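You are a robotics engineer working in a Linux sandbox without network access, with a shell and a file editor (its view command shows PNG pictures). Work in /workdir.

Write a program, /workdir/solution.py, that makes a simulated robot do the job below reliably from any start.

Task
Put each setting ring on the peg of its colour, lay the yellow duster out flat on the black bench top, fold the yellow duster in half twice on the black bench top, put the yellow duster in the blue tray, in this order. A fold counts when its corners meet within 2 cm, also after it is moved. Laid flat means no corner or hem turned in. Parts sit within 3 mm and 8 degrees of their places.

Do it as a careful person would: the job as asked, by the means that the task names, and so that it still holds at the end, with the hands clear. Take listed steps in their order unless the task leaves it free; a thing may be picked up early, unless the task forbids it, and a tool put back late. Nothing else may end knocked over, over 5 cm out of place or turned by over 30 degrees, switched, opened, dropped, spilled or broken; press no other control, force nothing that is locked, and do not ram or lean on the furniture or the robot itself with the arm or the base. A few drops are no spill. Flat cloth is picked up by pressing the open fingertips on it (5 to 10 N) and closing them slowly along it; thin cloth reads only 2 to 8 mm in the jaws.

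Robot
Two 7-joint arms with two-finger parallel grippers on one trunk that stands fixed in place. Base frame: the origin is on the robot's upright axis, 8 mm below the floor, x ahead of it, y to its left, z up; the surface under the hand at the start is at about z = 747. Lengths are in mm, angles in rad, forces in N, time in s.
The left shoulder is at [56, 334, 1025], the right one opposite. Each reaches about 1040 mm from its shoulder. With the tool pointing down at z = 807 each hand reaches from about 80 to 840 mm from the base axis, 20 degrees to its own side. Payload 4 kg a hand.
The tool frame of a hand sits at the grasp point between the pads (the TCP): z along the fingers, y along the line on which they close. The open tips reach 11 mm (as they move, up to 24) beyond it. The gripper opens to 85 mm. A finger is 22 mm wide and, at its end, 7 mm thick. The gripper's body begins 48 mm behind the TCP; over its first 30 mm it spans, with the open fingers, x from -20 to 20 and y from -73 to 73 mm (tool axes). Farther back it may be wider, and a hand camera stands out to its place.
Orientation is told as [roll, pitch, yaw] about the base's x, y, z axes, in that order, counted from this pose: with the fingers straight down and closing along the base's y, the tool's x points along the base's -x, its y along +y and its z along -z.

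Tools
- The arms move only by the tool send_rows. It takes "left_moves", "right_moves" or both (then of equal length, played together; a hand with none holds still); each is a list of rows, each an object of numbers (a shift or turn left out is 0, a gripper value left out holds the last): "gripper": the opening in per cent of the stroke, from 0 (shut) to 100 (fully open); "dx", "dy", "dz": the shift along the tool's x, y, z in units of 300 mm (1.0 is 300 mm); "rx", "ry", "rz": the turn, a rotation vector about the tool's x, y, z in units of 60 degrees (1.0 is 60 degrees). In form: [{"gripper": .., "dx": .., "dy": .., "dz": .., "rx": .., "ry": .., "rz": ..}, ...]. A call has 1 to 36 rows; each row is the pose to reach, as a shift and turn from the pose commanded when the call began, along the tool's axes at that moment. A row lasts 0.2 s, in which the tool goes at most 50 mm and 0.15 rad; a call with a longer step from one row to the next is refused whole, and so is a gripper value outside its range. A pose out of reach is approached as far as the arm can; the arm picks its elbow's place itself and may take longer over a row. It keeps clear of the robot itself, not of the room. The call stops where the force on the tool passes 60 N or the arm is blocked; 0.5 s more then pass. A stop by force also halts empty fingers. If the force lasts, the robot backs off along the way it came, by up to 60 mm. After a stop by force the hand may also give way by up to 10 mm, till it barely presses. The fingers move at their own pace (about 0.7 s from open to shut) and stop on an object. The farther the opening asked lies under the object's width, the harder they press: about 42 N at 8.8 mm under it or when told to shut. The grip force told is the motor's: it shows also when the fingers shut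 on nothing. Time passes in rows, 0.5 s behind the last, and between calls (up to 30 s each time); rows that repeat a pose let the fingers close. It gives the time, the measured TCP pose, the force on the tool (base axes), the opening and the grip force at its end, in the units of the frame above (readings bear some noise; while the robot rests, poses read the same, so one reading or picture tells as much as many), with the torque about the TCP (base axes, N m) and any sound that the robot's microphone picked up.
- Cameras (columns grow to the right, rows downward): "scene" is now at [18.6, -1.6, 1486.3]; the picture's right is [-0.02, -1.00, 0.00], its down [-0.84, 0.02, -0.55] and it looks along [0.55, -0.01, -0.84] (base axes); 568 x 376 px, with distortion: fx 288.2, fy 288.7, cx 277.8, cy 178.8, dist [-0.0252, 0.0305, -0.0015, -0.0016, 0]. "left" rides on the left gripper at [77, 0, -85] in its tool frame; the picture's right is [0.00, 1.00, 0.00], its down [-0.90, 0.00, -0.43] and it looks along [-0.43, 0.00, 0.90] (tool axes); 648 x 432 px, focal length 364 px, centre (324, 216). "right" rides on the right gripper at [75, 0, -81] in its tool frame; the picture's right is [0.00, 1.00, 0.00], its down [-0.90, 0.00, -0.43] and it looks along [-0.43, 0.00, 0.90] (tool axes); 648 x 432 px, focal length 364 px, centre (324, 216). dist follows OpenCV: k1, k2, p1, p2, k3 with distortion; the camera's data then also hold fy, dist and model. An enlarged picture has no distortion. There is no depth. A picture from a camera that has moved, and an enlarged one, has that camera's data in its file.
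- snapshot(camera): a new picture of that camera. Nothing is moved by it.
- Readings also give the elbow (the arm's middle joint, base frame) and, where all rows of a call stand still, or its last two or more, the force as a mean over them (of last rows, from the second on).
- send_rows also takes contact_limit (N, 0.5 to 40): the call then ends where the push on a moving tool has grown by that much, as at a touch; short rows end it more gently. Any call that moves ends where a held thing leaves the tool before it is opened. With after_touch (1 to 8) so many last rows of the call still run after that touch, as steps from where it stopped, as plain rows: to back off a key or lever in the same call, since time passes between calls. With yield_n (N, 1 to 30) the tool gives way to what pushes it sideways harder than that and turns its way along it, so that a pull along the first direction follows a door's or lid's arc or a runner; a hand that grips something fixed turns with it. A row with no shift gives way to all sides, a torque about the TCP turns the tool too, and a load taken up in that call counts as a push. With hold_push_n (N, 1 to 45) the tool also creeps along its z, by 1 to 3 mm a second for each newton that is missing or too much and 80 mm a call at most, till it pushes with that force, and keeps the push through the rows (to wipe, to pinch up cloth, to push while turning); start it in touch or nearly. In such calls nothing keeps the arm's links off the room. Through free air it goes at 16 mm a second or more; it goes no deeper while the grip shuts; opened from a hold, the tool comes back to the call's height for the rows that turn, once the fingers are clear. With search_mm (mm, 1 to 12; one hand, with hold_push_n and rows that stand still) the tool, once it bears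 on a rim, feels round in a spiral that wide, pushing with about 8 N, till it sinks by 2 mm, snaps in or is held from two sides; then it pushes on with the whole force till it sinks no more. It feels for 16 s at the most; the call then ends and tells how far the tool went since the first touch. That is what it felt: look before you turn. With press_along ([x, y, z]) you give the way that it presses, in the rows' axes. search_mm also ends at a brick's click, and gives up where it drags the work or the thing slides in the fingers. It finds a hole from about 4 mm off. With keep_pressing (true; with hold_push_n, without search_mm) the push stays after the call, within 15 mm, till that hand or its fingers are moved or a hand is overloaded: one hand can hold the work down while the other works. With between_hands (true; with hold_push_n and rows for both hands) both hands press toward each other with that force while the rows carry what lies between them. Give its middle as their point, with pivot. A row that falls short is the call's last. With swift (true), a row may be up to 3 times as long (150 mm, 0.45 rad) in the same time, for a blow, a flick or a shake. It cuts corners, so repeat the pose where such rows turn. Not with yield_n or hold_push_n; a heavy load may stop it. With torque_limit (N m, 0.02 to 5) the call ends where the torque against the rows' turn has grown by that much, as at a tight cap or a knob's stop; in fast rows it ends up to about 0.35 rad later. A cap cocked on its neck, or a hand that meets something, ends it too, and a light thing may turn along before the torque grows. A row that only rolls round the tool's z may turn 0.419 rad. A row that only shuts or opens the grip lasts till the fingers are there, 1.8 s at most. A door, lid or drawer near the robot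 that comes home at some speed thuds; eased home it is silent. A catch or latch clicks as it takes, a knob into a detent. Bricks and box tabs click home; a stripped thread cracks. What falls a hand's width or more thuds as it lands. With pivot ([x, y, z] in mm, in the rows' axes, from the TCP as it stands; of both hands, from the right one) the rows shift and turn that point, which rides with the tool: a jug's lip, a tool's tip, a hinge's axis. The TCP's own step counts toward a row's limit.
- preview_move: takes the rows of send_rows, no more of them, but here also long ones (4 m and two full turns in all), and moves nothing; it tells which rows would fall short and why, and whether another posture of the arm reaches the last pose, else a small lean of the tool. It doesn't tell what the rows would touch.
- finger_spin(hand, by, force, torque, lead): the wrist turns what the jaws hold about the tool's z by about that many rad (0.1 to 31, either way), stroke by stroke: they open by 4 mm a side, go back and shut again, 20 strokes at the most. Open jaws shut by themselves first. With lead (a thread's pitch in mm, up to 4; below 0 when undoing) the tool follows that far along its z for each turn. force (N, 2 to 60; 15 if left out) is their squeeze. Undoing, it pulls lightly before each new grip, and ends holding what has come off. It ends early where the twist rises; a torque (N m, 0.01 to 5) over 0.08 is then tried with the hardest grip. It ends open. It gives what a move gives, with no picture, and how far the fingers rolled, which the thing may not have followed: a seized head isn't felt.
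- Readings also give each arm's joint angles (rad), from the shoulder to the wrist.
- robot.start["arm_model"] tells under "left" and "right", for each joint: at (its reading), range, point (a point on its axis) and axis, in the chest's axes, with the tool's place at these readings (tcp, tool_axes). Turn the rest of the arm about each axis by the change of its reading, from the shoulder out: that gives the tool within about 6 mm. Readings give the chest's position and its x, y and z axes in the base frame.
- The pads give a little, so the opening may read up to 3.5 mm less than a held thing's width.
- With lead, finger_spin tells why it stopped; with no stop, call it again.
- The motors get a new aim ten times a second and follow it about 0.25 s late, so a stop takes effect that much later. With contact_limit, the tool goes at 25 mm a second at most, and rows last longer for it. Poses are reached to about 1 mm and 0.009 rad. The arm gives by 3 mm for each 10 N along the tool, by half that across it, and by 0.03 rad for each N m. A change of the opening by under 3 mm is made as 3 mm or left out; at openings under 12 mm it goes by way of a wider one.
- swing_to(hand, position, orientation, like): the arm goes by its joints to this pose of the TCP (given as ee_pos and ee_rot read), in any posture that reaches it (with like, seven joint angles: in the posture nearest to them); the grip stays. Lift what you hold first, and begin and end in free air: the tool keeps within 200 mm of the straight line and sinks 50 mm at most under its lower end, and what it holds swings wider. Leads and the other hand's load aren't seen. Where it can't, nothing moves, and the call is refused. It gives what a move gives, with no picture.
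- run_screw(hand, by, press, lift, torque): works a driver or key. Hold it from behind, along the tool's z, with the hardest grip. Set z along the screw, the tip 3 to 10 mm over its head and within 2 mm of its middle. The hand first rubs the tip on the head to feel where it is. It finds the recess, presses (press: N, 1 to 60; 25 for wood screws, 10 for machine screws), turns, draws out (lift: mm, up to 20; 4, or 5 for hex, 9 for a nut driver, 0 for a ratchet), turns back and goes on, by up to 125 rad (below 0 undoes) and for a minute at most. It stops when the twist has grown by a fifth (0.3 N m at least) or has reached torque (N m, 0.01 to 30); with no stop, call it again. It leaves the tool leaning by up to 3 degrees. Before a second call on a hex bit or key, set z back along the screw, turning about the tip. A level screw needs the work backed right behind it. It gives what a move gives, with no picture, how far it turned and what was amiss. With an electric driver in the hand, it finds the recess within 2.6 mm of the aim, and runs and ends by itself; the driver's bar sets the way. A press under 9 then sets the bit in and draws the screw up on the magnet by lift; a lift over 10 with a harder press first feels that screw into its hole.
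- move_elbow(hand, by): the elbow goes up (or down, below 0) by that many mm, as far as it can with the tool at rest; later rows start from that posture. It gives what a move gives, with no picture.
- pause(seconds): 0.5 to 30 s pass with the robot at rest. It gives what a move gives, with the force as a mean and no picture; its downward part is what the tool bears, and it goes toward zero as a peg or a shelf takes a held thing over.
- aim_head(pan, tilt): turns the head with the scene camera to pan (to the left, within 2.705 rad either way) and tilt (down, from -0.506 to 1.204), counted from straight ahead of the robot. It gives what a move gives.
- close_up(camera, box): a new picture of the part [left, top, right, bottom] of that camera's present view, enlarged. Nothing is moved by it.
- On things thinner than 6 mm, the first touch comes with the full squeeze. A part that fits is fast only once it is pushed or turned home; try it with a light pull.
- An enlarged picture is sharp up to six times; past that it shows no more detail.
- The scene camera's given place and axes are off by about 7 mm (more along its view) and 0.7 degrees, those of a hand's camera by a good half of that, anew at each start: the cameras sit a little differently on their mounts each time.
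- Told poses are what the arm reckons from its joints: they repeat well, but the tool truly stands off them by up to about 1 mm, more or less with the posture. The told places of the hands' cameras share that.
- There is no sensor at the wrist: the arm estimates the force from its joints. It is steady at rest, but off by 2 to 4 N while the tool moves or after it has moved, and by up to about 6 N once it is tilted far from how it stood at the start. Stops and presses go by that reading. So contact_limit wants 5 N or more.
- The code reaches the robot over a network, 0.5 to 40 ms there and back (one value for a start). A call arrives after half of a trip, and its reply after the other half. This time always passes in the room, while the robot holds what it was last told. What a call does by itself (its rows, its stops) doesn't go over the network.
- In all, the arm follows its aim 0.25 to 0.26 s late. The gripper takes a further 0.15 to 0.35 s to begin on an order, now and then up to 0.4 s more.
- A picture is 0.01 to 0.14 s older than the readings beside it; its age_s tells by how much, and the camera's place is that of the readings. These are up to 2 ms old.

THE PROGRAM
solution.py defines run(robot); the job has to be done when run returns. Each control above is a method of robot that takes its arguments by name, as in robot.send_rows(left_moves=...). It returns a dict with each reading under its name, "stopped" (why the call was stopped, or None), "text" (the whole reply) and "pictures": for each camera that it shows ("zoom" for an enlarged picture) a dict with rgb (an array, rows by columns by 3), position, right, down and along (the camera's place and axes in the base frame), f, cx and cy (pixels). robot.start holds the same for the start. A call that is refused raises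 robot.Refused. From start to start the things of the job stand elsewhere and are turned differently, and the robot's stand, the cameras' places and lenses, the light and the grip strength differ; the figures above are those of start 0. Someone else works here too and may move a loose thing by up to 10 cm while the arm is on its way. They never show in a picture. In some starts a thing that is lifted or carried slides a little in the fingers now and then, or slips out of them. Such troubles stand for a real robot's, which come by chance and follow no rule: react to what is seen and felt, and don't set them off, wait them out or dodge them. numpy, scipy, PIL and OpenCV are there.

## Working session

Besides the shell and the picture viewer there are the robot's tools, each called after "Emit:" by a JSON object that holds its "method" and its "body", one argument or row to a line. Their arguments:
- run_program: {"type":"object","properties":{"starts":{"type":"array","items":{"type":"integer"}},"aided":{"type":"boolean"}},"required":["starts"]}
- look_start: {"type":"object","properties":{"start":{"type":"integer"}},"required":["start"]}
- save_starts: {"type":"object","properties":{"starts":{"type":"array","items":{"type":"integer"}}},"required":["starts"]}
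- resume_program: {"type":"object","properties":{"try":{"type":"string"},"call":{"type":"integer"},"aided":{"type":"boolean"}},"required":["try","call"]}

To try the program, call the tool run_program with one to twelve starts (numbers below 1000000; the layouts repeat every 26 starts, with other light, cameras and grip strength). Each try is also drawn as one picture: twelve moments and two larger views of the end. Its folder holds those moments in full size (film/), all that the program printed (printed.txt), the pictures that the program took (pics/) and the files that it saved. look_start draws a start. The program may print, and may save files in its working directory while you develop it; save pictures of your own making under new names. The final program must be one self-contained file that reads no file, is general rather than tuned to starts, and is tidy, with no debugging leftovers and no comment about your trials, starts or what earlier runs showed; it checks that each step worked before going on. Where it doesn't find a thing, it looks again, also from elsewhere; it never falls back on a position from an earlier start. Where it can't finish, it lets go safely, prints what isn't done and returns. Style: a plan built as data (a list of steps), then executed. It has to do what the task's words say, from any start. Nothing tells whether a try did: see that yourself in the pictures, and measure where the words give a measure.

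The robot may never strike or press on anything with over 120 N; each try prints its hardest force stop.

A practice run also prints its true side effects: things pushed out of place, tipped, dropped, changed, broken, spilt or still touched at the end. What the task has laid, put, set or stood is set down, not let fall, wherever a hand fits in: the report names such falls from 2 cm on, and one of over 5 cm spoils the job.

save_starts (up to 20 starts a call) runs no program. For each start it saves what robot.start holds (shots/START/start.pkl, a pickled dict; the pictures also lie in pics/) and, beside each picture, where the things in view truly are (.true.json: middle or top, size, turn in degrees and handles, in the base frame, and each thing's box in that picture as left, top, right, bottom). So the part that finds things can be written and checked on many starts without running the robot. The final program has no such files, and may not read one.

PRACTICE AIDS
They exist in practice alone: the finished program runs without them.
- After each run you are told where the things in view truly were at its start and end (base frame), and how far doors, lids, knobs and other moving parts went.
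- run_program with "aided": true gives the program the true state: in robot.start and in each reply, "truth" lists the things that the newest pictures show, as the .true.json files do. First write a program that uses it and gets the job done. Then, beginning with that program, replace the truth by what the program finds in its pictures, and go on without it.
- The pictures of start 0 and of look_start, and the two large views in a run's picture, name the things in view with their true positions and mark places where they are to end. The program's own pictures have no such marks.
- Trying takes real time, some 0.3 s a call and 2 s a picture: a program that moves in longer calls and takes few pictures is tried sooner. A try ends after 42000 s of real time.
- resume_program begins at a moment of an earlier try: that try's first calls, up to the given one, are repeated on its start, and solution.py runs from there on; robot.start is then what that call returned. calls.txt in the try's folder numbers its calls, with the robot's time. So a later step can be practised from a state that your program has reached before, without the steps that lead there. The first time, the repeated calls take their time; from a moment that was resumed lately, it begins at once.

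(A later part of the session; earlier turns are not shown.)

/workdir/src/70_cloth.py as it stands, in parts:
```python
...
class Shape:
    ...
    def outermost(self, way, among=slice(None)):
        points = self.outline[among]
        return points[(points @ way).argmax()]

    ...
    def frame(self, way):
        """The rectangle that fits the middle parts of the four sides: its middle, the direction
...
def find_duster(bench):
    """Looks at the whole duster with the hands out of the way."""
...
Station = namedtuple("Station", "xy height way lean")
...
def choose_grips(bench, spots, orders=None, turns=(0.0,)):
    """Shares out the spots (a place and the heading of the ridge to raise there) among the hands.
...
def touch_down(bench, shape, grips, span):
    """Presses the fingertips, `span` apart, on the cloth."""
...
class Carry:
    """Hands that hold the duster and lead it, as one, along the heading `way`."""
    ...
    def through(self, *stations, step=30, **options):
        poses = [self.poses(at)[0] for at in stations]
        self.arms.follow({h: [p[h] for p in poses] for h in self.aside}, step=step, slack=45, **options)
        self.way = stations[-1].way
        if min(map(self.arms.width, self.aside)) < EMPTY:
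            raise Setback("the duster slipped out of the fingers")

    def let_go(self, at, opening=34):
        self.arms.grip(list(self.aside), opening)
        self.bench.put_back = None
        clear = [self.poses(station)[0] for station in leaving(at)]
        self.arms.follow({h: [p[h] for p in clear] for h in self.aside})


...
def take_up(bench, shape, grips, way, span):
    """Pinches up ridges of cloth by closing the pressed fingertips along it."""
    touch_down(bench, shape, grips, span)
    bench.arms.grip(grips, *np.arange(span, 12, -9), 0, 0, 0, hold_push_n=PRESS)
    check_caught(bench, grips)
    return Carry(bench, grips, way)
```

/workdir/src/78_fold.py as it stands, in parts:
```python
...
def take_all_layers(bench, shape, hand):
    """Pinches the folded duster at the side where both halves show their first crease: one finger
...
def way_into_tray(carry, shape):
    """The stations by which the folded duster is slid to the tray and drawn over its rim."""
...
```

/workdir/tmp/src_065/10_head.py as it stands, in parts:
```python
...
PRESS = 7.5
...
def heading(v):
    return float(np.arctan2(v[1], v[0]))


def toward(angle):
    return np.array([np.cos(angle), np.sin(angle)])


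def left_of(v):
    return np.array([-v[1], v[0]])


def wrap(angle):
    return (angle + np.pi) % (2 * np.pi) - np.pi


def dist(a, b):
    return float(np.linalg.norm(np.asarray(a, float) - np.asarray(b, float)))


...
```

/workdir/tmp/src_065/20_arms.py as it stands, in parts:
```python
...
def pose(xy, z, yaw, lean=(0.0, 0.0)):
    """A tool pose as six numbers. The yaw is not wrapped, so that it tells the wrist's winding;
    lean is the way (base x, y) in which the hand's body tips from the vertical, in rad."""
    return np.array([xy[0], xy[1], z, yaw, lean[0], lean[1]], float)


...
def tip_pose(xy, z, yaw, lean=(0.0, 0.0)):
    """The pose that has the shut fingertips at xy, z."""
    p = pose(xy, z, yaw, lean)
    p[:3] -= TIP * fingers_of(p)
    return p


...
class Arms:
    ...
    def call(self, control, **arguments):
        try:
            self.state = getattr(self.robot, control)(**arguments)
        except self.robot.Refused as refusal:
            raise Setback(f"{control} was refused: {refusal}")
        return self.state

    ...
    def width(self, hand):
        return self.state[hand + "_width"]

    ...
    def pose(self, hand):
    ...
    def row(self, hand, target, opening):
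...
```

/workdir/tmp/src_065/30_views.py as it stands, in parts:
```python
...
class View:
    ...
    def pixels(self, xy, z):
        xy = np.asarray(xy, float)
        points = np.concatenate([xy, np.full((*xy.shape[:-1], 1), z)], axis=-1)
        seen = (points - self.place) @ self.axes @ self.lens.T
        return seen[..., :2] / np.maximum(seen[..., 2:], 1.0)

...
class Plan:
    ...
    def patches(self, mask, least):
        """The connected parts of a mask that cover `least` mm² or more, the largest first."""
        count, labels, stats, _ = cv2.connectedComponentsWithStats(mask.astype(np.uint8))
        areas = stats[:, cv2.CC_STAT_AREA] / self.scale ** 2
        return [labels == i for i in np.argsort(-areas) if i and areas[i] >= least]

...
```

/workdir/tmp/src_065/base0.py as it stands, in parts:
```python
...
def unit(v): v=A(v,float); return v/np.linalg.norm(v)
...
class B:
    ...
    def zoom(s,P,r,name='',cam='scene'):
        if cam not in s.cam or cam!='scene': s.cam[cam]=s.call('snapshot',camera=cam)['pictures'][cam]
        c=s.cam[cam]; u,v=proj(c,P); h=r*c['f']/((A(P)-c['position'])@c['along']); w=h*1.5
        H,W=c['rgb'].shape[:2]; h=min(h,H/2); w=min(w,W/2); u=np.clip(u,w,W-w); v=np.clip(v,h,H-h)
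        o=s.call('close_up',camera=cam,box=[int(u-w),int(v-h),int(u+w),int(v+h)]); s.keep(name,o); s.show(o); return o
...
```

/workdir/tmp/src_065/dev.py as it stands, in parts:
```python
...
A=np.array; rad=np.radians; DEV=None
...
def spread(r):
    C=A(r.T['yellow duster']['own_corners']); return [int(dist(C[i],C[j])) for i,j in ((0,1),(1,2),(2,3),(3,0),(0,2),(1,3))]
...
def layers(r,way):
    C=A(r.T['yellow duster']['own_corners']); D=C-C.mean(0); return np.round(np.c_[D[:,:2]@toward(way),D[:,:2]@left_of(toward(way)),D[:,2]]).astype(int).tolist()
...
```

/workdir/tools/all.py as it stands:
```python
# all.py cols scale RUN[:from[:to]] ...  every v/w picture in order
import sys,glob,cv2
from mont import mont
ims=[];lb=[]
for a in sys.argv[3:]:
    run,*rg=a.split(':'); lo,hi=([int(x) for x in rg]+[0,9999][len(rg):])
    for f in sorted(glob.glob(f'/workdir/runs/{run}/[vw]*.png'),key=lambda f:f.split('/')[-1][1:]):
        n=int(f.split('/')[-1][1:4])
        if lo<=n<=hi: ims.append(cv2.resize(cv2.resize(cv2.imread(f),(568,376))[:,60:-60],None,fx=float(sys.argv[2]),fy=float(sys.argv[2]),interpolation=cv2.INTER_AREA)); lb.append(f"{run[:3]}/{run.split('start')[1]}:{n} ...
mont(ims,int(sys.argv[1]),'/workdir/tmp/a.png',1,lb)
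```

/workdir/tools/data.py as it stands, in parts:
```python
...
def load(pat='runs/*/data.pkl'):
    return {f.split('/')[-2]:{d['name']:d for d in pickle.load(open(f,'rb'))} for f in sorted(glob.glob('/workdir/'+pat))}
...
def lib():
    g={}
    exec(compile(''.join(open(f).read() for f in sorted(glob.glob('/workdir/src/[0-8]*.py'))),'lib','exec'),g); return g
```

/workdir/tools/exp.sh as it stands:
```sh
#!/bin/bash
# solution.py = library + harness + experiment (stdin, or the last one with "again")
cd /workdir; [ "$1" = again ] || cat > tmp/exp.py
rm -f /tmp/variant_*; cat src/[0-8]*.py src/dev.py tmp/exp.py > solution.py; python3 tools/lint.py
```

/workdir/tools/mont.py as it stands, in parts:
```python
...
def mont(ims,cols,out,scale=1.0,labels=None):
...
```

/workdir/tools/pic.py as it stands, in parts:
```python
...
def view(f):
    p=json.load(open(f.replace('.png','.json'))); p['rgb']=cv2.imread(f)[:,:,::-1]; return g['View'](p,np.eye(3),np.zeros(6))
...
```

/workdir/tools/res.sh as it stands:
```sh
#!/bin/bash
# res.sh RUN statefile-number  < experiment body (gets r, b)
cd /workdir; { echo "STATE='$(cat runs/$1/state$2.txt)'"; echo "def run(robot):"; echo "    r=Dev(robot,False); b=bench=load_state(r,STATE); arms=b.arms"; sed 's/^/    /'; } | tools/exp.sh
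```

```bash
cd /workdir && cat src/30_views.py src/50_bench.py
```

```text
# ---------------------------------------------------------------------------------------------
# Pictures
# ---------------------------------------------------------------------------------------------

class View:
    """A white-balanced picture and where it was taken from. `error` is the camera's
    misplacement (a shift and a turn) in the axes `mount` of what carries it."""

    def __init__(self, picture, mount, error):
        self.told_place = np.array(picture["position"], float)
        self.told_axes = np.column_stack([picture[k] for k in ("right", "down", "along")])
        self.mount, self.error = mount, error
        self.lens = np.array([[picture["f"], 0, picture["cx"] - 0.5],
                              [0, picture.get("fy", picture["f"]), picture["cy"] - 0.5],
                              [0, 0, 1]])
        rgb = np.ascontiguousarray(picture["rgb"])
        if "dist" in picture:
            rgb = cv2.undistort(rgb, self.lens, np.array(picture["dist"], float))
        cast = self.colour_cast(rgb)
        self.rgb = np.float32(np.minimum(rgb / cast, 255 / cast.max()))

    def colour_cast(self, rgb):
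        """The tint that the colourless bench top has in this picture."""
        rows, columns = np.mgrid[:rgb.shape[0]:3, :rgb.shape[1]:3]
        rays = np.dstack([columns, rows, np.ones_like(rows)]) @ np.linalg.inv(self.lens).T @ self.axes.T
        xy = self.place[:2] + rays[..., :2] * (USUAL_BENCH_HEIGHT - self.place[2]) / np.minimum(rays[..., 2:], -0.01)
        samples = cv2.blur(np.float32(rgb), (3, 3))[::3, ::3][(np.abs(xy - (660, -50)) < (340, 450)).all(axis=2)]
        grey = samples[samples.min(axis=1) > 0.7 * samples.max(axis=1) + 3]
        return np.median(grey / grey.mean(axis=1, keepdims=True), axis=0) if len(grey) > 200 else np.ones(3)

    @property
    def place(self):
        return self.told_place + self.mount @ self.error[:3]

    @property
    def axes(self):
        return Rotation.from_rotvec(self.mount @ self.error[3:]).as_matrix() @ self.told_axes

    def pixels(self, xy, z):
        xy = np.asarray(xy, float)
        points = np.concatenate([xy, np.full((*xy.shape[:-1], 1), z)], axis=-1)
        seen = (points - self.place) @ self.axes @ self.lens.T
        return seen[..., :2] / np.maximum(seen[..., 2:], 1.0)

    def ground(self, pixel, z):
        ray = self.axes @ np.linalg.solve(self.lens, [pixel[0], pixel[1], 1.0])
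        return (self.place + ray * (z - self.place[2]) / ray[2])[:2]

    def lifted(self, xy, z, other_z):
        """Where a thing taken to be at xy, z is if its height is other_z."""
        return self.ground(self.pixels(xy, z), other_z)


def has_hue(hue, colour):
    return np.abs((hue - HUES[colour][0] + 180) % 360 - 180) < HUES[colour][1]


class Plan:
    """A view redrawn as a map of the level z: columns run along x, rows along y."""

    def __init__(self, view, middle, half, z, scale=1.0):
        self.view, self.z, self.scale = view, z, scale
        self.origin = np.asarray(middle, float)[:2] - half
        steps = np.arange(int(2 * half * scale) + 1) / scale
        self.grid = np.stack(np.meshgrid(steps, steps), axis=-1) + self.origin
        at = view.pixels(self.grid, z).astype(np.float32)
        self.seen = ((at > 1) & (at < np.array(view.rgb.shape[1::-1]) - 2)).all(axis=2)
        self.rgb = cv2.remap(view.rgb, at, None, cv2.INTER_LINEAR, None, cv2.BORDER_REPLICATE)
        smooth = cv2.GaussianBlur(self.rgb, (0, 0), 0.8)
        self.hue, self.saturation, self.value = cv2.split(cv2.cvtColor(smooth, cv2.COLOR_RGB2HSV))

    def cells(self, xy):
        return (np.asarray(xy, float) - self.origin) * self.scale

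    def coloured(self, colour):
        vivid = (self.saturation > HUES[colour][2]) & (self.value > 22)
        return has_hue(self.hue, colour) & vivid & self.seen

    def disc(self, across):
        size = 2 * int(across * self.scale / 2) + 1
        return cv2.getStructuringElement(cv2.MORPH_ELLIPSE, (size, size))

    def shaped(self, mask, operation, across):
        return cv2.morphologyEx(mask.astype(np.uint8), operation, self.disc(across)) > 0

    def inside(self, polygon):
        mask = np.zeros(self.seen.shape, np.uint8)
        return cv2.fillPoly(mask, [np.round(self.cells(polygon)).astype(np.int32)], 1) > 0

    def area(self, mask):
        return mask.sum() / self.scale ** 2

    def patches(self, mask, least):
        """The connected parts of a mask that cover `least` mm² or more, the largest first."""
        count, labels, stats, _ = cv2.connectedComponentsWithStats(mask.astype(np.uint8))
        areas = stats[:, cv2.CC_STAT_AREA] / self.scale ** 2
        return [labels == i for i in np.argsort(-areas) if i and areas[i] >= least]

    def sample(self, image, xy):
        at = self.cells(xy).astype(np.float32)
        return cv2.remap(image, at, None, cv2.INTER_LINEAR, None, cv2.BORDER_REPLICATE)


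class Eyes:
    """Takes pictures, and learns how each camera truly sits."""

    def __init__(self, robot, arms):
        self.robot, self.arms = robot, arms
        self.errors = {camera: np.zeros(6) for camera in ("scene", *HANDS)}
        self.last = {}
        for camera, picture in robot.start["pictures"].items():
            self.keep(camera, picture)

    def mount(self, camera):
        if camera == "scene":
            return np.zeros(3), np.eye(3)
        return self.arms.position(camera), self.arms.axes(camera)

    def keep(self, camera, picture):
        origin, mount = self.mount(camera)
        self.last[camera] = origin, View(picture, mount, self.errors[camera])
        return self.last[camera][1]

    def whole(self, camera):
        return self.keep(camera, self.robot.snapshot(camera=camera)["pictures"][camera])

    def close(self, camera, xy, z, half):
        """An enlarged view of everything within `half` mm of a point."""
        (origin, mount), (then, view) = self.mount(camera), self.last[camera]
        rim = np.array([[*p, z] for p in circle(xy, half)])
        rim = then + (rim - origin) @ mount @ view.mount.T
        at = np.array([view.pixels(p[:2], p[2]) for p in rim])
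        full = np.array(view.rgb.shape[1::-1])
        size = full * np.clip((np.ptp(at, axis=0) / full).max(), 1 / 6, 1)
        first = np.clip((at.min(axis=0) + at.max(axis=0) - size) / 2, 0, full - size)
        box = [int(round(v)) for v in (*first, *(first + size))]
        picture = self.robot.close_up(camera=camera, box=box)["pictures"]["zoom"]
        return View(picture, mount, self.errors[camera])

    def seat(self, hand):
        """A hand camera's place and its line of sight, in the tool's axes."""
        origin, view = self.last[hand]
        return view.mount.T @ (view.place - origin), view.mount.T @ view.axes[:, 2]

    def calibrate(self, camera, misfit, unknowns=()):
        """Sets the camera's error, and returns the unknowns, that make misfit(unknowns) least."""
        error = self.errors[camera]
        usual = np.repeat([7.0, 0.012] if camera == "scene" else [4.0, 0.007], 3)

        def residuals(guess):
            error[:] = guess[:6] * usual
            return np.r_[guess[:6], np.ravel(misfit(guess[6:])) / 0.5]

        best = least_squares(residuals, np.r_[error / usual, unknowns], loss="soft_l1").x
        residuals(best)
        return best[6:]


# ---------------------------------------------------------------------------------------------
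# The workplace
# ---------------------------------------------------------------------------------------------

REST = {"left": pose((330, 400), 1030, np.pi), "right": pose((330, -400), 1030, np.pi)}
REST_JOINTS = {"left": [-0.25, 0.15, 0, 1.9, 0, 1.1, 0], "right": [0.25, 0.15, 0, 1.9, 0, 1.1, 0]}
DISTRICTS = [(x, y) for y in (340, 0, -340) for x in (740, 440)]
CLEAR_HEIGHT = 115.0


class Bench:
    """The robot at its bench, and what it has found out so far."""

    def __init__(self, robot):
        self.arms = Arms(robot)
        self.eyes = Eyes(robot, self.arms)
        self.z = USUAL_BENCH_HEIGHT
        self.overview = None
        self.front = None
        self.edges = []
        self.outlines = {}
        self.pegs = {}
        self.rings = {}
        self.radii = {}
        self.seated = set()
        self.landmarks = []
        self.ring_hand = None
        self.head = None
        self.duster_side = None
        self.crease = None
        self.put_back = None

    def level(self, height):
        """The TCP's z at which the shut fingertips are that high over the bench."""
        return self.z + TIP + height

    def others(self, *names):
        return [outline for name, outline in self.outlines.items() if name not in names]

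    def onto_bench(self, points):
        """How far the nearest of the points lies behind the front edge."""
        point, inward = self.front
        return float(((np.reshape(points, (-1, 2)) - point) @ inward).min())

    def room(self, *ignored):
        """A function that tells how far points are from things and from the bench's edges."""
        free = np.ones((300, 300), np.uint8)
        for outline in self.others(*ignored):
            cv2.fillPoly(free, [np.int32(np.round(outline / 5 + [0, 150]))], 0)
        far = 5 * np.float32(ndimage.distance_transform_edt(free) - ndimage.distance_transform_edt(1 - free))

        def room_at(points, edges=True):
            room = cv2.remap(far, np.float32(points / 5 + [0, 150]), None, cv2.INTER_LINEAR, None, cv2.BORDER_REPLICATE)
            inside = np.min([(points - point) @ inward for point, inward in self.edges], axis=0)
            return np.minimum(room, 18 + 0.6 * inside) if edges else room

        return room_at

    def aim(self, pan, tilt):
        if self.head != (pan, tilt):
            self.arms.call("aim_head", pan=pan, tilt=tilt)
            self.head = pan, tilt

    def go(self, targets, height=CLEAR_HEIGHT, **options):
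        """Takes hands to poses by way of a height that clears what stands on the bench."""
        def raised(p):
            return shifted(p, dz=max(0.0, self.level(height) - p[2]))

        self.arms.follow({h: [raised(self.arms.pose(h)), raised(p), p]
                          for h, p in targets.items()}, **options)

    def rest(self):
        """Takes both hands out of the way, with the elbows up and the wrists unwound."""
        away = {h: REST[h] for h in HANDS if dist(self.arms.position(h), REST[h][:3]) > 20}
        if away:
            self.go(away)
        for hand in HANDS:
            if np.abs(np.array(self.arms.state[hand + "_joint angles"])[[2, 4, 6]]).max() > 0.9:
                self.unwind(hand)

    def unwind(self, hand):
        self.arms.call("swing_to", hand=hand, position=REST[hand][:3].tolist(),
                       orientation=[0, 0, float(np.pi)], like=REST_JOINTS[hand])

    def look_down(self, hand, xy, distance, spin=0.0):
        """Points a hand's camera at a place, from as nearly the wanted side as the arm can."""
        seat, sight = self.eyes.seat(hand)
        choices = []
        for lean, turn in itertools.product(np.arange(-0.3, 0.8, 0.15), (0, -0.5, 0.5, -1.2, 1.2, 2.4)):
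            p = pose(xy, self.z, easy_yaw(hand, xy) + spin + turn,
                     lean * unit(SHOULDER[hand] - xy))
            p[:3] -= axes_of(p) @ (seat + distance * sight)
            p[2] = max(p[2], self.level(CLEAR_HEIGHT - 15))
            choices.append((min(ease(hand, p), self.arms.wall_room(p), 45) - 8 * abs(lean - 0.2) - 8 * abs(turn), p))
        self.go({hand: max(choices, key=lambda c: c[0])[1]})
        return self.eyes.whole(hand)

    def search(self, near=None):
        """Pictures of the bench, part by part: by the head first, then by the hands."""
        districts = sorted(map(np.array, DISTRICTS), key=lambda d: 0 if near is None else dist(d, near))
        self.rest()
        for xy in districts:
            yield self.eyes.close("scene", xy, self.z, 240), xy
        for xy in districts:
            yield self.look_down(nearer_hand(xy), xy, 420), xy
            self.rest()

    def note_pegs(self, pegs):
        self.pegs = pegs
        ends = [pegs[COLOURS[0]], pegs[COLOURS[-1]]]
        along = unit(ends[1].xy - ends[0].xy)
        half = max(peg.radius for peg in pegs.values()) + 9
        self.outlines["stand"] = hull_of([end.xy + s * (end.radius + 6) * along + t * half * left_of(along)
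                                          for end, s in zip(ends, (-1, 1)) for t in (-1, 1)])


def get_ready(bench):
    for hand in HANDS:
        bench.unwind(hand)
    bench.aim(*HEAD_AIM)
    bench.overview = bench.eyes.whole("scene")
    calibrate_head(bench)


def feel_bench(bench):
    """Measures the bench's height by touching it, with each hand, where it is bare."""
    plan = Plan(bench.eyes.whole("scene"), (550, 0), 450, bench.z, 0.5)
    shade = plan.value / np.median(plan.value)
    bare = (plan.saturation < 0.3) & (shade < 1.5) & (shade > 0.6)
    room = ndimage.distance_transform_edt(bare).astype(np.float32) / plan.scale
    arms, heights = bench.arms, []
    for hand in HANDS:
        side = np.sign(SHOULDER[hand][1])
        spots = np.array([[(x, side * y) for x in range(400, 600, 25) for y in range(0, 350, 25)
                           if bench.onto_bench((x, y)) > 80]], float)
        xy = spots[0, plan.sample(room, spots).argmax()]
        over = pose(xy, bench.level(35), easy_yaw(hand, xy))
        bench.go({hand: over}, opening=0)
        if not arms.move(hand, shifted(over, dz=-80), step=4, contact_limit=6):
            raise Setback("the bench was not felt")
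        arms.grip([hand], *[0] * 5, hold_push_n=6)
        heights.append(arms.position(hand)[2] - TIP)
        bench.rest()
    bench.z = np.mean(heights) if np.ptp(heights) < 3 else min(heights)


def find_stand(bench):
    """Finds the pegs and measures them from several sides, which calibrates the hand's camera."""
    z = bench.z + BLOCK_HEIGHT
    for view, xy in bench.search():
        discs = peg_discs(Plan(view, xy, 300, z))
        if len(discs) >= 2:
            break
    else:
        raise Setback("the peg stand was not found")
    middle = np.mean([disc.xy for disc in discs.values()], axis=0)
    bench.rest()
    from_head = Plan(bench.eyes.close("scene", middle, z, 170), middle, 190, z, 2)
    hand = bench.ring_hand = nearer_hand(middle)
    out, sightings, radii = unit(middle - SHOULDER[hand]), [], {}
    for spin, ahead, aside, distance in ((0, 0, 0, 290), (1.5, -50, 0, 240), (0, -20, 60, 240),
                                         (0, -20, -60, 240), (-1.5, -50, 0, 240)):
        view = bench.look_down(hand, middle + ahead * out + aside * left_of(out), distance, spin)
        discs = peg_discs(Plan(view, middle, 180, z, 2))
        sightings += [(view, COLOURS.index(c), view.pixels(d.xy, z)) for c, d in discs.items()]
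        radii.update({c: d.radius for c, d in discs.items()})
        if len(discs) == len(COLOURS):
            middle = np.mean([disc.xy for disc in discs.values()], axis=0)

    def misfit(pegs):
        return [view.ground(pixel, z) - pegs[2 * i:2 * i + 2] for view, i, pixel in sightings]

    if len(radii) < len(COLOURS) or len(sightings) < 12:
        raise Setback("the pegs were not seen well enough")
    pegs = bench.eyes.calibrate(hand, misfit, np.tile(middle, len(COLOURS)))
    if np.percentile(np.abs(misfit(pegs)), 90) > 1.5:
        raise Setback("the pictures of the pegs disagree")
    bench.note_pegs({c: Round(pegs[2 * i:2 * i + 2], radii[c], 1.0) for i, c in enumerate(COLOURS)})
    bench.landmarks = [(from_head.view, from_head.view.pixels(d.xy, z), bench.pegs[c].xy, z)
                       for c, d in peg_discs(from_head).items()]
    calibrate_head(bench)


def follow_stand(bench):
    """Looks down on the stand, and moves the pegs' places along with it if it has been moved."""
    hand, z = bench.ring_hand, bench.z + BLOCK_HEIGHT
    bench.arms.grip([hand], STROKE)
    for distance in (290, 450, 290):
        old = box_round(bench.outlines["stand"])
        middle, sides = old.mean(axis=0), length_and_width(old)
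        view = bench.look_down(hand, middle + 25 * unit(SHOULDER[hand] - middle), distance)
        for new in tops_of(Plan(view, middle, 260, z), "warm", BLOCK_HEIGHT, 4000):
            DBG('stand', np.linalg.norm(length_and_width(new), axis=1), np.linalg.norm(sides, axis=1), new.mean(axis=0) - middle)
            if dist(*np.linalg.norm([sides, length_and_width(new)], axis=2)) > 20:
                continue
            turn = wrap(2 * (heading(length_and_width(new)[0]) - heading(sides[0]))) / 2
            if dist(new.mean(axis=0), middle) < 5 and abs(turn) < 0.05:
                return view
            axes = np.array([toward(turn), left_of(toward(turn))])
            bench.note_pegs({colour: peg._replace(xy=new.mean(axis=0) + (peg.xy - middle) @ axes)
                             for colour, peg in bench.pegs.items()})
    return view


def calibrate_head(bench):
    """Fits the head's camera to the things that the hand's camera has measured as well."""
    def misfit(_):
        return [view.ground(pixel, z) - xy for view, pixel, xy, z in bench.landmarks]

    if bench.landmarks:
        bench.eyes.calibrate("scene", misfit)
    plan = Plan(bench.overview, (500, 0), 850, bench.z, 0.6)
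    bench.front = front_edge(plan)
    bench.edges = [bench.front, side_edge(plan, bench.front, 1), side_edge(plan, bench.front, -1)]
    point, inward = bench.edges[-1]
    bench.arms.wall = point - 30 * inward, inward


def find_tray(bench):
    z = bench.z + TRAY_HEIGHT
    for view, xy in bench.search(near=np.mean(bench.outlines.get("tray", [(600, -400)]), axis=0)):
        trays = tops_of(Plan(view, xy, 400, z, 0.6), "blue", TRAY_HEIGHT, 15000)
        for _ in range(2 if trays else 0):
            middle = trays[0].mean(axis=0)
            hand = nearer_hand(middle)
            bench.arms.grip([hand], 0)
            view = bench.look_down(hand, middle + 45 * unit(SHOULDER[hand] - middle), 480)
            trays = tops_of(Plan(view, middle, 320, z), "blue", TRAY_HEIGHT, 15000)
            if not trays:
                break
            if dist(trays[0].mean(axis=0), middle) < 35:
                bench.outlines["tray"] = trays[0]
                return
    raise Setback("the blue tray was not found")
```

```bash
cd /workdir && export PYTHONPATH=$PYTHONPATH:tools && cat tools/data.py | head -40; cat tools/mont.py; cat > tmp/packs.py <<'E'
import glob,pickle,numpy as np,cv2,sys
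from data import lib
g=lib(); g['DBG']=lambda *a:None; g['SHOW']=lambda *a:None
def view_of(s):
    v=g['View'].__new__(g['View']); v.told_place=s['place']; v.told_axes=s['axes']; v.mount=np.eye(3); v.error=np.zeros(6); v.lens=s['lens']; v.rgb=np.float32(s['rgb']); return v
class B: outlines={}
def shape_of(s,scale=1.0):
    v=view_of(s); o=s['outline']; m,h=cv2.minEnclosingCircle(np.float32(o)); p=g['Plan'](v,np.array(m),h+30,s['z'],scale)
    return g['Shape'](p,p.patches(g['cloth_in'](B,p),6000)[0])
def packs(pats=('04[4-9]','05*','06*','07*','08*'),lim=70):
    out=[]; seen=set()
    for run in sorted(sum([glob.glob(f'/workdir/runs/{p}_*') for p in pats],[])):
        try: S=pickle.load(open(run+'/shapes.pkl','rb'))
        except Exception: continue
        for s in S:
            if not s['truth']: continue
            C=np.array(s['truth']['own_corners']); sp=np.linalg.norm(C[:,None]-C,axis=2).max(); key=tuple(np.round(C.ravel()/3))
            if sp<lim and not any(np.abs(C-k).max()<1.5 for k in [o[3] for o in out]): out.append((run.split('/')[-1],s,sp,C))
    return out
if __name__=='__main__':
    from mont import mont
    np.set_printoptions(precision=0,suppress=True,linewidth=200)
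    ims=[];lb=[]
    for run,s,sp,C in sorted(packs(),key=lambda x:x[2]):
        sh=shape_of(s); c=C[:,:2].mean(0); i=np.linalg.norm(sh.corners-c,axis=1).argmin(); q=np.roll(sh.corners,-i,0)
        u=g['unit'](q[0]-q[3]); w=g['left_of'](u); m,a,L,W=sh.frame(g['heading'](u))
        print(run,s['n'],f'{sp:.0f}','frame',round(L),round(W),'sides',np.linalg.norm(q-np.roll(q,-1,0),axis=1),'diag',round(g['dist'](q[0],q[2])),round(g['dist'](q[1],q[3])),'box',np.linalg.norm(g['length_and_width'](sh.box),axis=1),'ptp',np.ptp(C[:,:2]@np.array([u,w]).T,axis=0))
        t=np.arange(-70,15,0.45); G=q[0]+t[None,:,None]*u-t[:,None,None]*w
        im=cv2.remap(s['rgb'],np.float32(sh.plan.view.pixels(G,s['z'])),None,cv2.INTER_CUBIC)[:,:,::-1].copy()
        ims.append(im); lb.append(f'{run[1:3]}:{sp:.0f}')
    mont(ims,8,'/workdir/tmp/a.png',1,lb)
E
python tmp/packs.py
```

```text
import pickle,glob,sys,numpy as np,cv2
sys.path.insert(0,'/workdir/tools')
from mont import mont
def load(pat='runs/*/data.pkl'):
    return {f.split('/')[-2]:{d['name']:d for d in pickle.load(open(f,'rb'))} for f in sorted(glob.glob('/workdir/'+pat))}
def bgr(d): return np.ascontiguousarray(d['pic']['rgb'][:,:,::-1])
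def lib():
    g={}
    exec(compile(''.join(open(f).read() for f in sorted(glob.glob('/workdir/src/[0-8]*.py'))),'lib','exec'),g); return g
import sys,cv2,numpy as np
def mont(ims,cols,out,scale=1.0,labels=None):
    ims=[cv2.imread(i) if isinstance(i,str) else i for i in ims]
    h=max(i.shape[0] for i in ims);w=max(i.shape[1] for i in ims)
    rows=(len(ims)+cols-1)//cols
    M=np.zeros((rows*h,cols*w,3),np.uint8)
    for k,i in enumerate(ims):
        i=i.copy()
        if labels: cv2.putText(i,str(labels[k]),(5,20),0,0.6,(0,255,255),2)
        M[k//cols*h:k//cols*h+i.shape[0],k%cols*w:k%cols*w+i.shape[1]]=i
    if scale!=1: M=cv2.resize(M,None,fx=scale,fy=scale,interpolation=cv2.INTER_AREA if scale<1 else cv2.INTER_CUBIC)
    cv2.imwrite(out,M)
if __name__=='__main__':
    mont(sys.argv[4:],int(sys.argv[2]),sys.argv[1],float(sys.argv[3]),labels=['/'.join(a.split('/')[-2:]) for a in sys.argv[4:]])
050_start28 578 9 frame 184 182 sides [178. 181. 177. 184.] diag 251 258 box [187. 184.] ptp [6. 4.]
050_start28 347 9 frame 176 183 sides [184. 162. 179. 174.] diag 241 253 box [186. 182.] ptp [4. 8.]
065_start28 200 9 frame 183 178 sides [183. 163. 180. 179.] diag 248 251 box [186. 185.] ptp [4. 9.]
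065_start28 179 11 frame 185 184 sides [186. 180. 180. 179.] diag 255 257 box [188. 186.] ptp [ 3. 11.]
065_start34 229 12 frame 176 186 sides [198. 173. 170. 160.] diag 245 250 box [199. 179.] ptp [ 6. 10.]
050_start41 194 12 frame 188 182 sides [176. 176. 174. 187.] diag 256 248 box [191. 183.] ptp [ 8. 11.]
049_start26 24 12 frame 182 180 sides [174. 150. 179. 185.] diag 242 244 box [187. 184.] ptp [11.  7.]
050_start41 173 13 frame 187 185 sides [178. 181. 173. 184.] diag 255 252 box [190. 188.] ptp [ 9. 12.]
065_start30 260 14 frame 181 175 sides [176. 155. 183. 182.] diag 243 248 box [187. 185.] ptp [10.  5.]
065_start34 206 14 frame 184 182 sides [184. 175. 175. 176.] diag 249 253 box [187. 185.] ptp [5. 8.]
058_start26 24 14 frame 180 182 sides [182. 153. 179. 180.] diag 244 246 box [188. 186.] ptp [12. 12.]
044_start26 53 14 frame 186 182 sides [171. 169. 174. 189.] diag 242 255 box [191. 185.] ptp [11.  9.]
065_start30 239 16 frame 185 187 sides [178. 175. 176. 178.] diag 246 253 box [192. 188.] ptp [ 7. 11.]
065_start28 215 17 frame 181 191 sides [195. 158. 176. 178.] diag 250 249 box [198. 187.] ptp [ 7. 15.]
065_start32 180 18 frame 186 181 sides [175. 180. 176. 184.] diag 251 254 box [189. 184.] ptp [14. 11.]
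054_start26 24 20 frame 179 164 sides [162. 148. 175. 180.] diag 235 236 box [190. 181.] ptp [11. 18.]
055_start26 24 20 frame 179 165 sides [178. 145. 172. 178.] diag 235 241 box [187. 180.] ptp [12. 17.]
052_start33 28 22 frame 192 190 sides [174. 185. 181. 186.] diag 258 256 box [198. 195.] ptp [ 9. 22.]
065_start39 552 24 frame 177 188 sides [175. 164. 169. 181.] diag 242 245 box [189. 184.] ptp [22. 23.]
050_start33 210 25 frame 195 182 sides [177. 179. 173. 194.] diag 259 253 box [199. 193.] ptp [14. 24.]
050_start28 367 25 frame 176 182 sides [180. 164. 176. 170.] diag 241 248 box [188. 182.] ptp [10. 22.]
050_start33 189 25 frame 191 190 sides [177. 186. 177. 186.] diag 258 256 box [200. 194.] ptp [ 9. 23.]
050_start27 314 25 frame 186 182 sides [172. 177. 180. 184.] diag 250 255 box [188. 185.] ptp [6. 8.]
050_start28 389 25 frame 176 174 sides [183. 142. 179. 167.] diag 235 240 box [185. 182.] ptp [ 8. 23.]
050_start28 378 25 frame 176 176 sides [185. 147. 174. 170.] diag 234 244 box [188. 181.] ptp [ 8. 24.]
053_start33 28 26 frame 192 192 sides [175. 191. 182. 185.] diag 259 259 box [201. 196.] ptp [ 6. 26.]
050_start28 419 27 frame 172 179 sides [177. 144. 180. 169.] diag 236 237 box [186. 179.] ptp [ 8. 25.]
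065_start39 531 27 frame 182 183 sides [180. 179. 173. 183.] diag 249 257 box [189. 186.] ptp [22. 22.]
050_start28 184 28 frame 188 191 sides [176. 189. 176. 182.] diag 257 255 box [202. 195.] ptp [ 6. 28.]
065_start32 201 28 frame 183 189 sides [194. 157. 171. 175.] diag 245 248 box [195. 190.] ptp [13. 25.]
050_start39 530 28 frame 190 191 sides [205. 161. 169. 180.] diag 248 256 box [208. 196.] ptp [ 4. 28.]
050_start34 505 30 frame 190 181 sides [180. 173. 179. 183.] diag 252 254 box [197. 185.] ptp [14. 26.]
050_start34 527 31 frame 182 189 sides [186. 173. 179. 173.] diag 250 253 box [194. 188.] ptp [14. 27.]
065_start29 245 35 frame 184 174 sides [176. 154. 178. 189.] diag 253 239 box [190. 182.] ptp [25. 26.]
050_start28 598 36 frame 181 194 sides [208. 164. 167. 170.] diag 245 256 box [209. 187.] ptp [13. 35.]
048_start26 24 38 frame 173 191 sides [203. 162. 171. 179.] diag 252 253 box [205. 190.] ptp [11. 36.]
044_start26 71 39 frame 182 180 sides [163. 163. 175. 192.] diag 238 252 box [194. 190.] ptp [37. 12.]
065_start29 230 40 frame 186 175 sides [174. 163. 174. 192.] diag 253 243 box [193. 184.] ptp [29. 29.]
065_start29 209 41 frame 188 183 sides [178. 184. 171. 189.] diag 252 259 box [194. 192.] ptp [28. 31.]
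050_start27 442 45 frame 195 182 sides [160. 169. 176. 213.] diag 245 262 box [211. 191.] ptp [37. 27.]
050_start39 433 50 frame 195 187 sides [183. 163. 181. 180.] diag 242 258 box [213. 194.] ptp [31. 39.]
050_start39 664 54 frame 190 198 sides [207. 161. 173. 176.] diag 254 253 box [212. 199.] ptp [28. 46.]
050_start32 170 55 frame 190 189 sides [164. 172. 173. 202.] diag 245 258 box [203. 199.] ptp [46. 30.]
```

View /workdir/tmp/a.png

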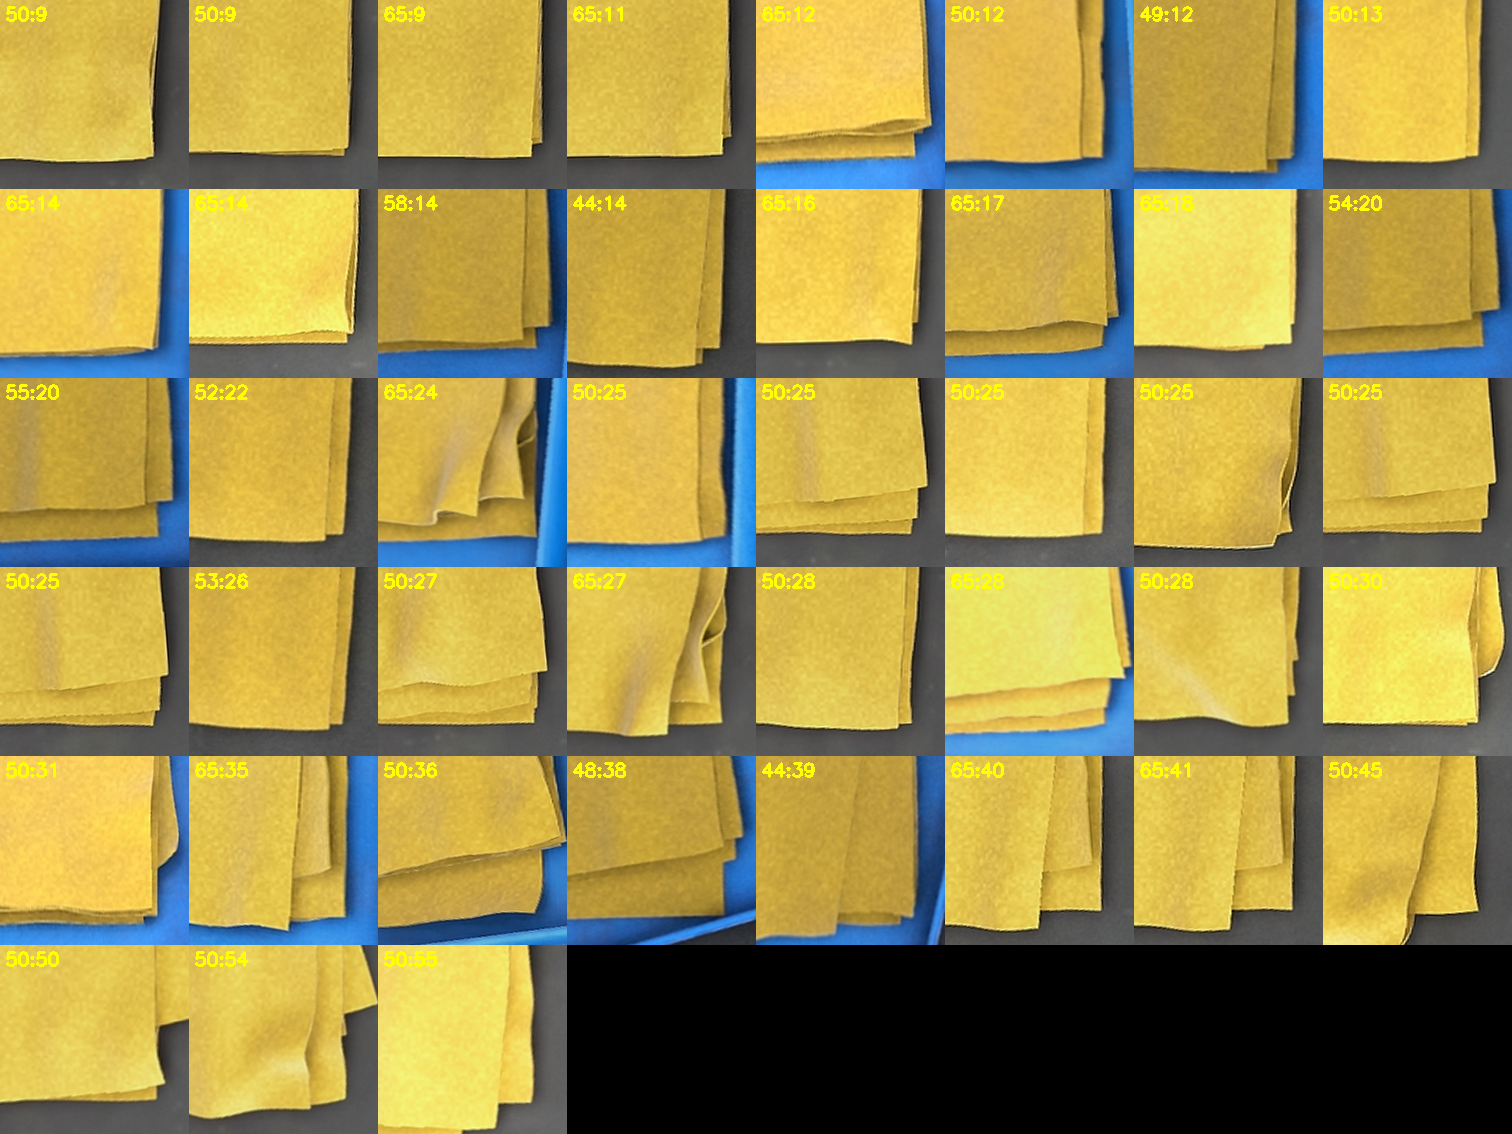

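```bash
cd /workdir && export PYTHONPATH=$PYTHONPATH:tools && python tools/all.py 4 0.62 065_start32:182 065_start34:208 065_start30:241; ls runs/065_start32/state* runs/065_start34/state*; sed -n '/STEP put the duster/,$p' runs/065_start32/log.txt | cut -c1-150
```

```text
runs/065_start32/state103.txt
runs/065_start32/state153.txt
runs/065_start32/state166.txt
runs/065_start32/state180.txt
runs/065_start34/state141.txt
runs/065_start34/state177.txt
runs/065_start34/state192.txt
runs/065_start34/state206.txt
#180 STEP put the duster in the tray
>> 181 close_up {'camera': 'scene', 'box': [294, 107, 420, 190]}
>> 182 send_ 1 1s t315.2 | r [329.0, -399.3, 1030.5] y-180 F[-1.13, 1.41, 0.2] w0.0 e-335 j0.2
>> 183 send_ 10 2s t317.8 | r [654.6, -374.3, 1103.8] y175 F[-2.3, 3.5, -0.8] w0.0 e-333 j0.1
>> 184 snapshot {'camera': 'right'}
>> 185 send_ 10 2s t320.4 | r [329.2, -401.4, 1030.3] y-180 F[1.4, 2.1, -0.2] w0.0 e-335 j0.2
>> 186 snapshot {'camera': 'scene'}
>> 187 close_up {'camera': 'scene', 'box': [206, 166, 312, 236]}
#187 TRUE 0.26 [9, 17, 2, 13, 12, 18] [[385, 159, 741], [383, 150, 741], [397, 160, 743], [398, 160, 741]]
#187   rect [180.  176.4 184.8 173.8] misfit 5.71 blunt 8.22 wavy 6.0 area 1.06
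#187   grips ('right', [444.6,  -5.5], [173.9,  -0.4,  -3.6]) inf
>> 188 send_ 14 2s t324.6 | r [444.0, -5.2, 819.1] y174 F[-1.6, 2.1, -1.0] w64.4 e-176 j-0.8
>> 189 send_ 11 2s t327.4 | r [443.8, -7.3, 768.9] y174 F[-0.6, 3.6, -1.5] w64.4 e-160 j-0.8
>> 190 close_up {'camera': 'scene', 'box': [186, 156, 332, 253]}
#190   strayed 0.0
>> 191 send_ 3 2s t328.5 | r [443.9, -7.1, 760.3] y174 F[-0.74, 1.92, 0.11] w64.8 e-156 j-0.8
>> 192 send_ 20 31s t333.6 | r [447.7, 20.1, 765.6] y174 F[-2.23, -1.28, 7.8] w9.6 e-179 j-0.7
#192   pinch [9.6]
>> 193 send_ 21 24s t338.3 | r [622.9, -265.0, 820.1] y-177 F[-1.4, 2.0, -1.3] w6.8 e-317 j-0.1
>> 194 close_up {'camera': 'scene', 'box': [293, 131, 395, 198]}
>> 195 send_ 11 15s t341.1 | r [611.8, -421.0, 779.5] y175 F[-1.0, 1.0, -0.8] w6.8 e-398 j0.0
>> 196 close_up {'camera': 'scene', 'box': [321, 130, 422, 197]}
>> 197 send_ 1 6s t342.7 | r [611.7, -420.7, 779.7] y175 F[-0.96, 1.54, -1.34] w60.8 e-398 j0.0
>> 198 send_ 4 3s t344.0 | r [611.7, -419.2, 879.7] y175 F[0.3, 0.6, 0.2] w60.4 e-390 j0.0
>> 199 send_ 10 1s t346.5 | r [329.7, -400.4, 1029.8] y180 F[-2.3, 1.5, -1.1] w60.8 e-330 j0.3
>> 200 snapshot {'camera': 'scene'}
>> 201 close_up {'camera': 'scene', 'box': [322, 135, 416, 197]}
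#201 TRUE 0.26 [5, 20, 8, 22, 15, 28] [[535, -291, 747], [532, -296, 747], [544, -279, 749], [548, -273, 745]]
#201   rect [158.1 171.1 175.  193. ] misfit 21.03 blunt 20.01 wavy 14.37 area 1.07
#201   in tray -28.99
#201 STEP see that the rings are still on their pegs
>> 202 send_ 1 1s t348.2 | l [330.2, 399.7, 1029.7] y-180 F[0.37, 0.06, -1.15] w84.8 e333 j0.2
>> 203 send_ 11 2s t351.1 | l [611.6, 224.9, 914.7] y169 F[-0.1, -0.2, -0.7] w84.8 e292 j0.0
>> 204 snapshot {'camera': 'left'}
#204 stand [219.8  66.5] [216.   62.2] [ 0.1 -0.7]
>> 205 send_ 11 2s t354.1 | l [329.4, 401.7, 1028.9] y180 F[1.1, 0.4, -0.5] w84.8 e333 j0.3
```

View /workdir/tmp/a.png

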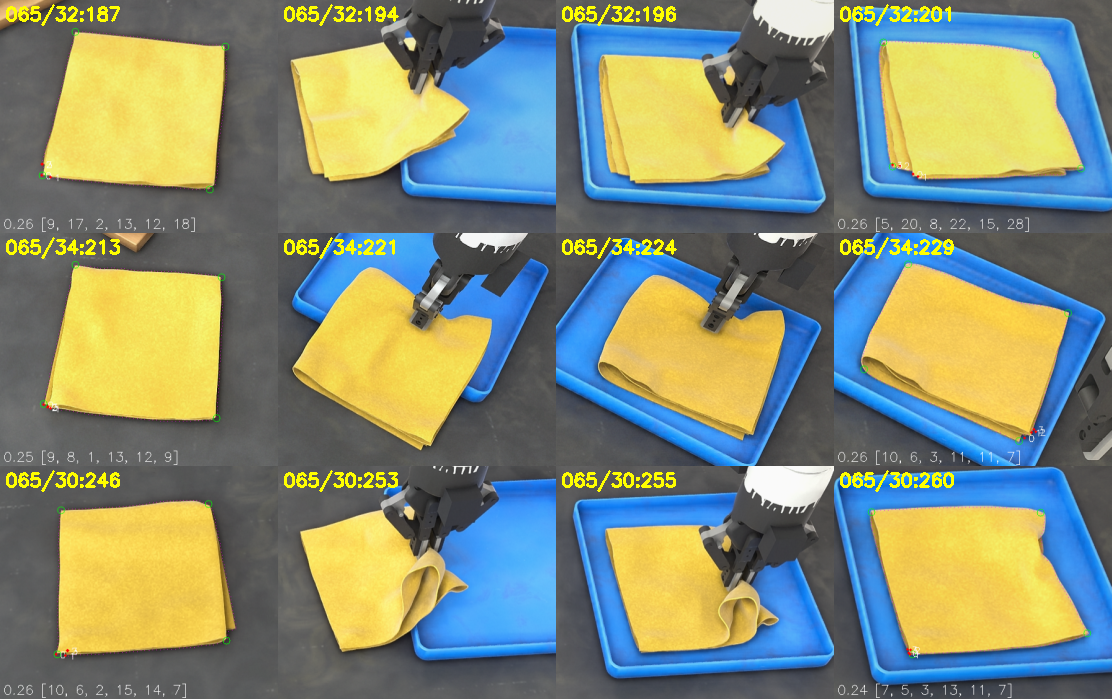

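```bash
cd /workdir && tools/res.sh 065_start32 180 <<'X'
def tell(n):
    zoom(b,'scene',A(r.T['yellow duster']['centre'][:2]) if n!='end' else b.outlines['tray'].mean(0),200); print(n,layers(r,w0),max(spread(r)),arms.width('right'))
shape=find_duster(b); w0=b.crease-np.pi/2; tell('start')
carry=take_all_layers(b,shape,'right'); tell('pinch')
st=way_into_tray(carry,shape)
for i,s in enumerate(st):
    carry.through(s,step=20); w0=s.way; tell(i)
carry.let_go(st[-1],60); tell('end')
X
```

```text
(no output)
```

Emit:
{"method": "resume_program", "body": {
  "try": "065_start32",
  "call": 185,
  "aided": true
}}

```text
start 32: the program ran to its end; ended at 348 s after 31 calls; force stops 0; side effects: none; picture: runs/066_start32/film.png
truly, at the start (base frame, mm): wooden peg stand middle [615.0, 225.0, 759.0], turned -57.0 degrees; white-banded setting ring middle [784.0, 464.0, 747.0], turned 170.0 degrees; blue-banded setting ring middle [593.0, 458.0, 747.0], turned 163.0 degrees; green-banded setting ring middle [483.0, 218.0, 747.0], turned -155.0 degrees; red-banded setting ring middle [539.0, 424.0, 747.0], turned 0.0 degrees; yellow duster middle [652.0, -13.0, 764.0], its own corners [[585.0, 2.0, 741.0], [597.0, -118.0, 741.0], [722.0, -19.0, 741.0], [618.0, 112.0, 743.0]], 19% lying open; black bench top top [641.0, 14.0, 740.0], turned -92.0 degrees; tray top [628.0, -373.0, 744.0], turned -94.0 degrees
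truly, at the end (base frame, mm): wooden peg stand middle [614.0, 225.0, 759.0], turned -57.0 degrees; white-banded setting ring middle [569.0, 296.0, 765.0], turned 138.0 degrees; blue-banded setting ring middle [595.0, 254.0, 765.0], turned 129.0 degrees; green-banded setting ring middle [625.0, 208.0, 765.0], turned -154.0 degrees; red-banded setting ring middle [658.0, 158.0, 765.0], turned -27.0 degrees; yellow duster middle [617.0, -378.0, 749.0], its own corners [[522.0, -307.0, 747.0], [521.0, -312.0, 746.0], [532.0, -295.0, 749.0], [537.0, -287.0, 745.0]], 27% lying open; black bench top top [641.0, 14.0, 740.0], turned -92.0 degrees; tray top [628.0, -373.0, 744.0], turned -94.0 degrees; blue tray middle [628.0, -373.0, 753.0], turned -94.0 degrees
start [[-2, -6, 0], [8, -7, 0], [-3, 6, 2], [-3, 7, 0]] 18 0.0
pinch [[1, -4, 0], [7, -8, 0], [-4, 6, 0], [-4, 7, -2]] 18 10.4
0 [[4, -3, 1], [8, -6, 0], [-6, 4, 1], [-6, 5, -2]] 18 9.6
1 [[5, -3, 0], [10, -6, 0], [-7, 3, 2], [-8, 5, -2]] 21 6.0
2 [[5, -2, 0], [10, -5, 0], [-7, 3, 2], [-8, 4, -2]] 19 6.0
3 [[5, -2, 1], [10, -6, 0], [-7, 4, 1], [-8, 4, -3]] 20 5.2
4 [[5, -3, 0], [9, -6, 0], [-7, 4, 2], [-8, 5, -2]] 19 5.2
5 [[8, -6, 0], [13, -5, -1], [-6, 3, 2], [-14, 8, -2]] 30 5.2
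6 [[7, -5, 0], [13, -6, -1], [-5, 4, 2], [-15, 8, -2]] 30 5.2
7 [[7, -5, 0], [13, -6, -1], [-6, 4, 2], [-14, 8, -2]] 29 5.2
end [[7, -5, 0], [12, -6, -1], [-6, 4, 2], [-14, 8, -2]] 29 60.0
```

```bash
cd /workdir && cat > tmp/root.txt <<'X'
def tell(n,xy):
    zoom(b,'scene',xy,200); print(n,layers(r,w0),max(spread(r)),arms.width('right'))
shape=find_duster(b); w0=b.crease-np.pi/2; print('start',layers(r,w0),max(spread(r)))
hand='right'
root=shape.outermost(toward(b.crease-np.pi/4)); ahead=unit(root-shape.middle)
xy=root+(span/2-lip)*ahead
grips = choose_grips(bench, [(xy, heading(left_of(ahead))+TURN)], [[hand]])
if TURN or lip>=span:
    carry=take_up(b,shape,grips,heading(ahead),span)
else:
    grips = {hand: tip_pose(xy, bench.z + 3, grips[hand][3], grips[hand][4:] + 4 / span * ahead)}
    touch_down(bench, shape, grips, span)
    rows = [arms.row(hand, arms.pose(hand) + pose((w - span) / 2 * ahead, 0, 0, (min(4 / w, 0.2) - 4 / span) * ahead),(w - 3.3) * (w > 8)) for w in (*np.arange(span, 8, -3.3), 8, 8, 8)]
    arms.call("send_rows", **{hand + "_moves": rows}, hold_push_n=PRESS)
    carry=Carry(bench, grips, heading(ahead))
tell('pinch',shape.middle)
tray=b.outlines['tray']; middle=tray.mean(0)
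ahead=unit(max(tray-middle,key=lambda d:d@(toward(carry.way)+unit(middle-carry.start))))
way=carry.way+wrap(heading(ahead)-carry.way); end=middle+(dist(carry.start,shape.middle)+10)*ahead; rim=middle-165*ahead
slide=rim-60*ahead-carry.start; swerve = wrap(heading(slide) - way) * min(np.linalg.norm(slide) / 300, 0.8)
st=[Station(carry.start + 0.1 * slide, 10, carry.way, 0), Station(carry.start + 0.5 * slide, 10, way + swerve, 0), Station(carry.start + slide, 12, way + swerve / 2, 0),
    Station(rim - 25 * ahead, 48, way + swerve / 3, 0), Station(rim + 25 * ahead, H, way + swerve / 5, 0), Station(end - 35 * ahead, H, way, 0), Station(end, 35, way, 0), Station(end, 15, way, 0)]
for i,j in ((0,3),(3,5),(5,6),(6,8)):
    carry.through(*st[i:j],step=20); w0=st[j-1].way-np.pi/4; tell(j-1,st[j-1].xy-90*ahead)
carry.let_go(st[-1],60); find_duster(b); print('end',layers(r,w0),max(spread(r)))
X
(echo "span,lip,TURN,H=70,62,0,50"; cat tmp/root.txt) | tools/res.sh 065_start32 180
```

```text
(no output)
```

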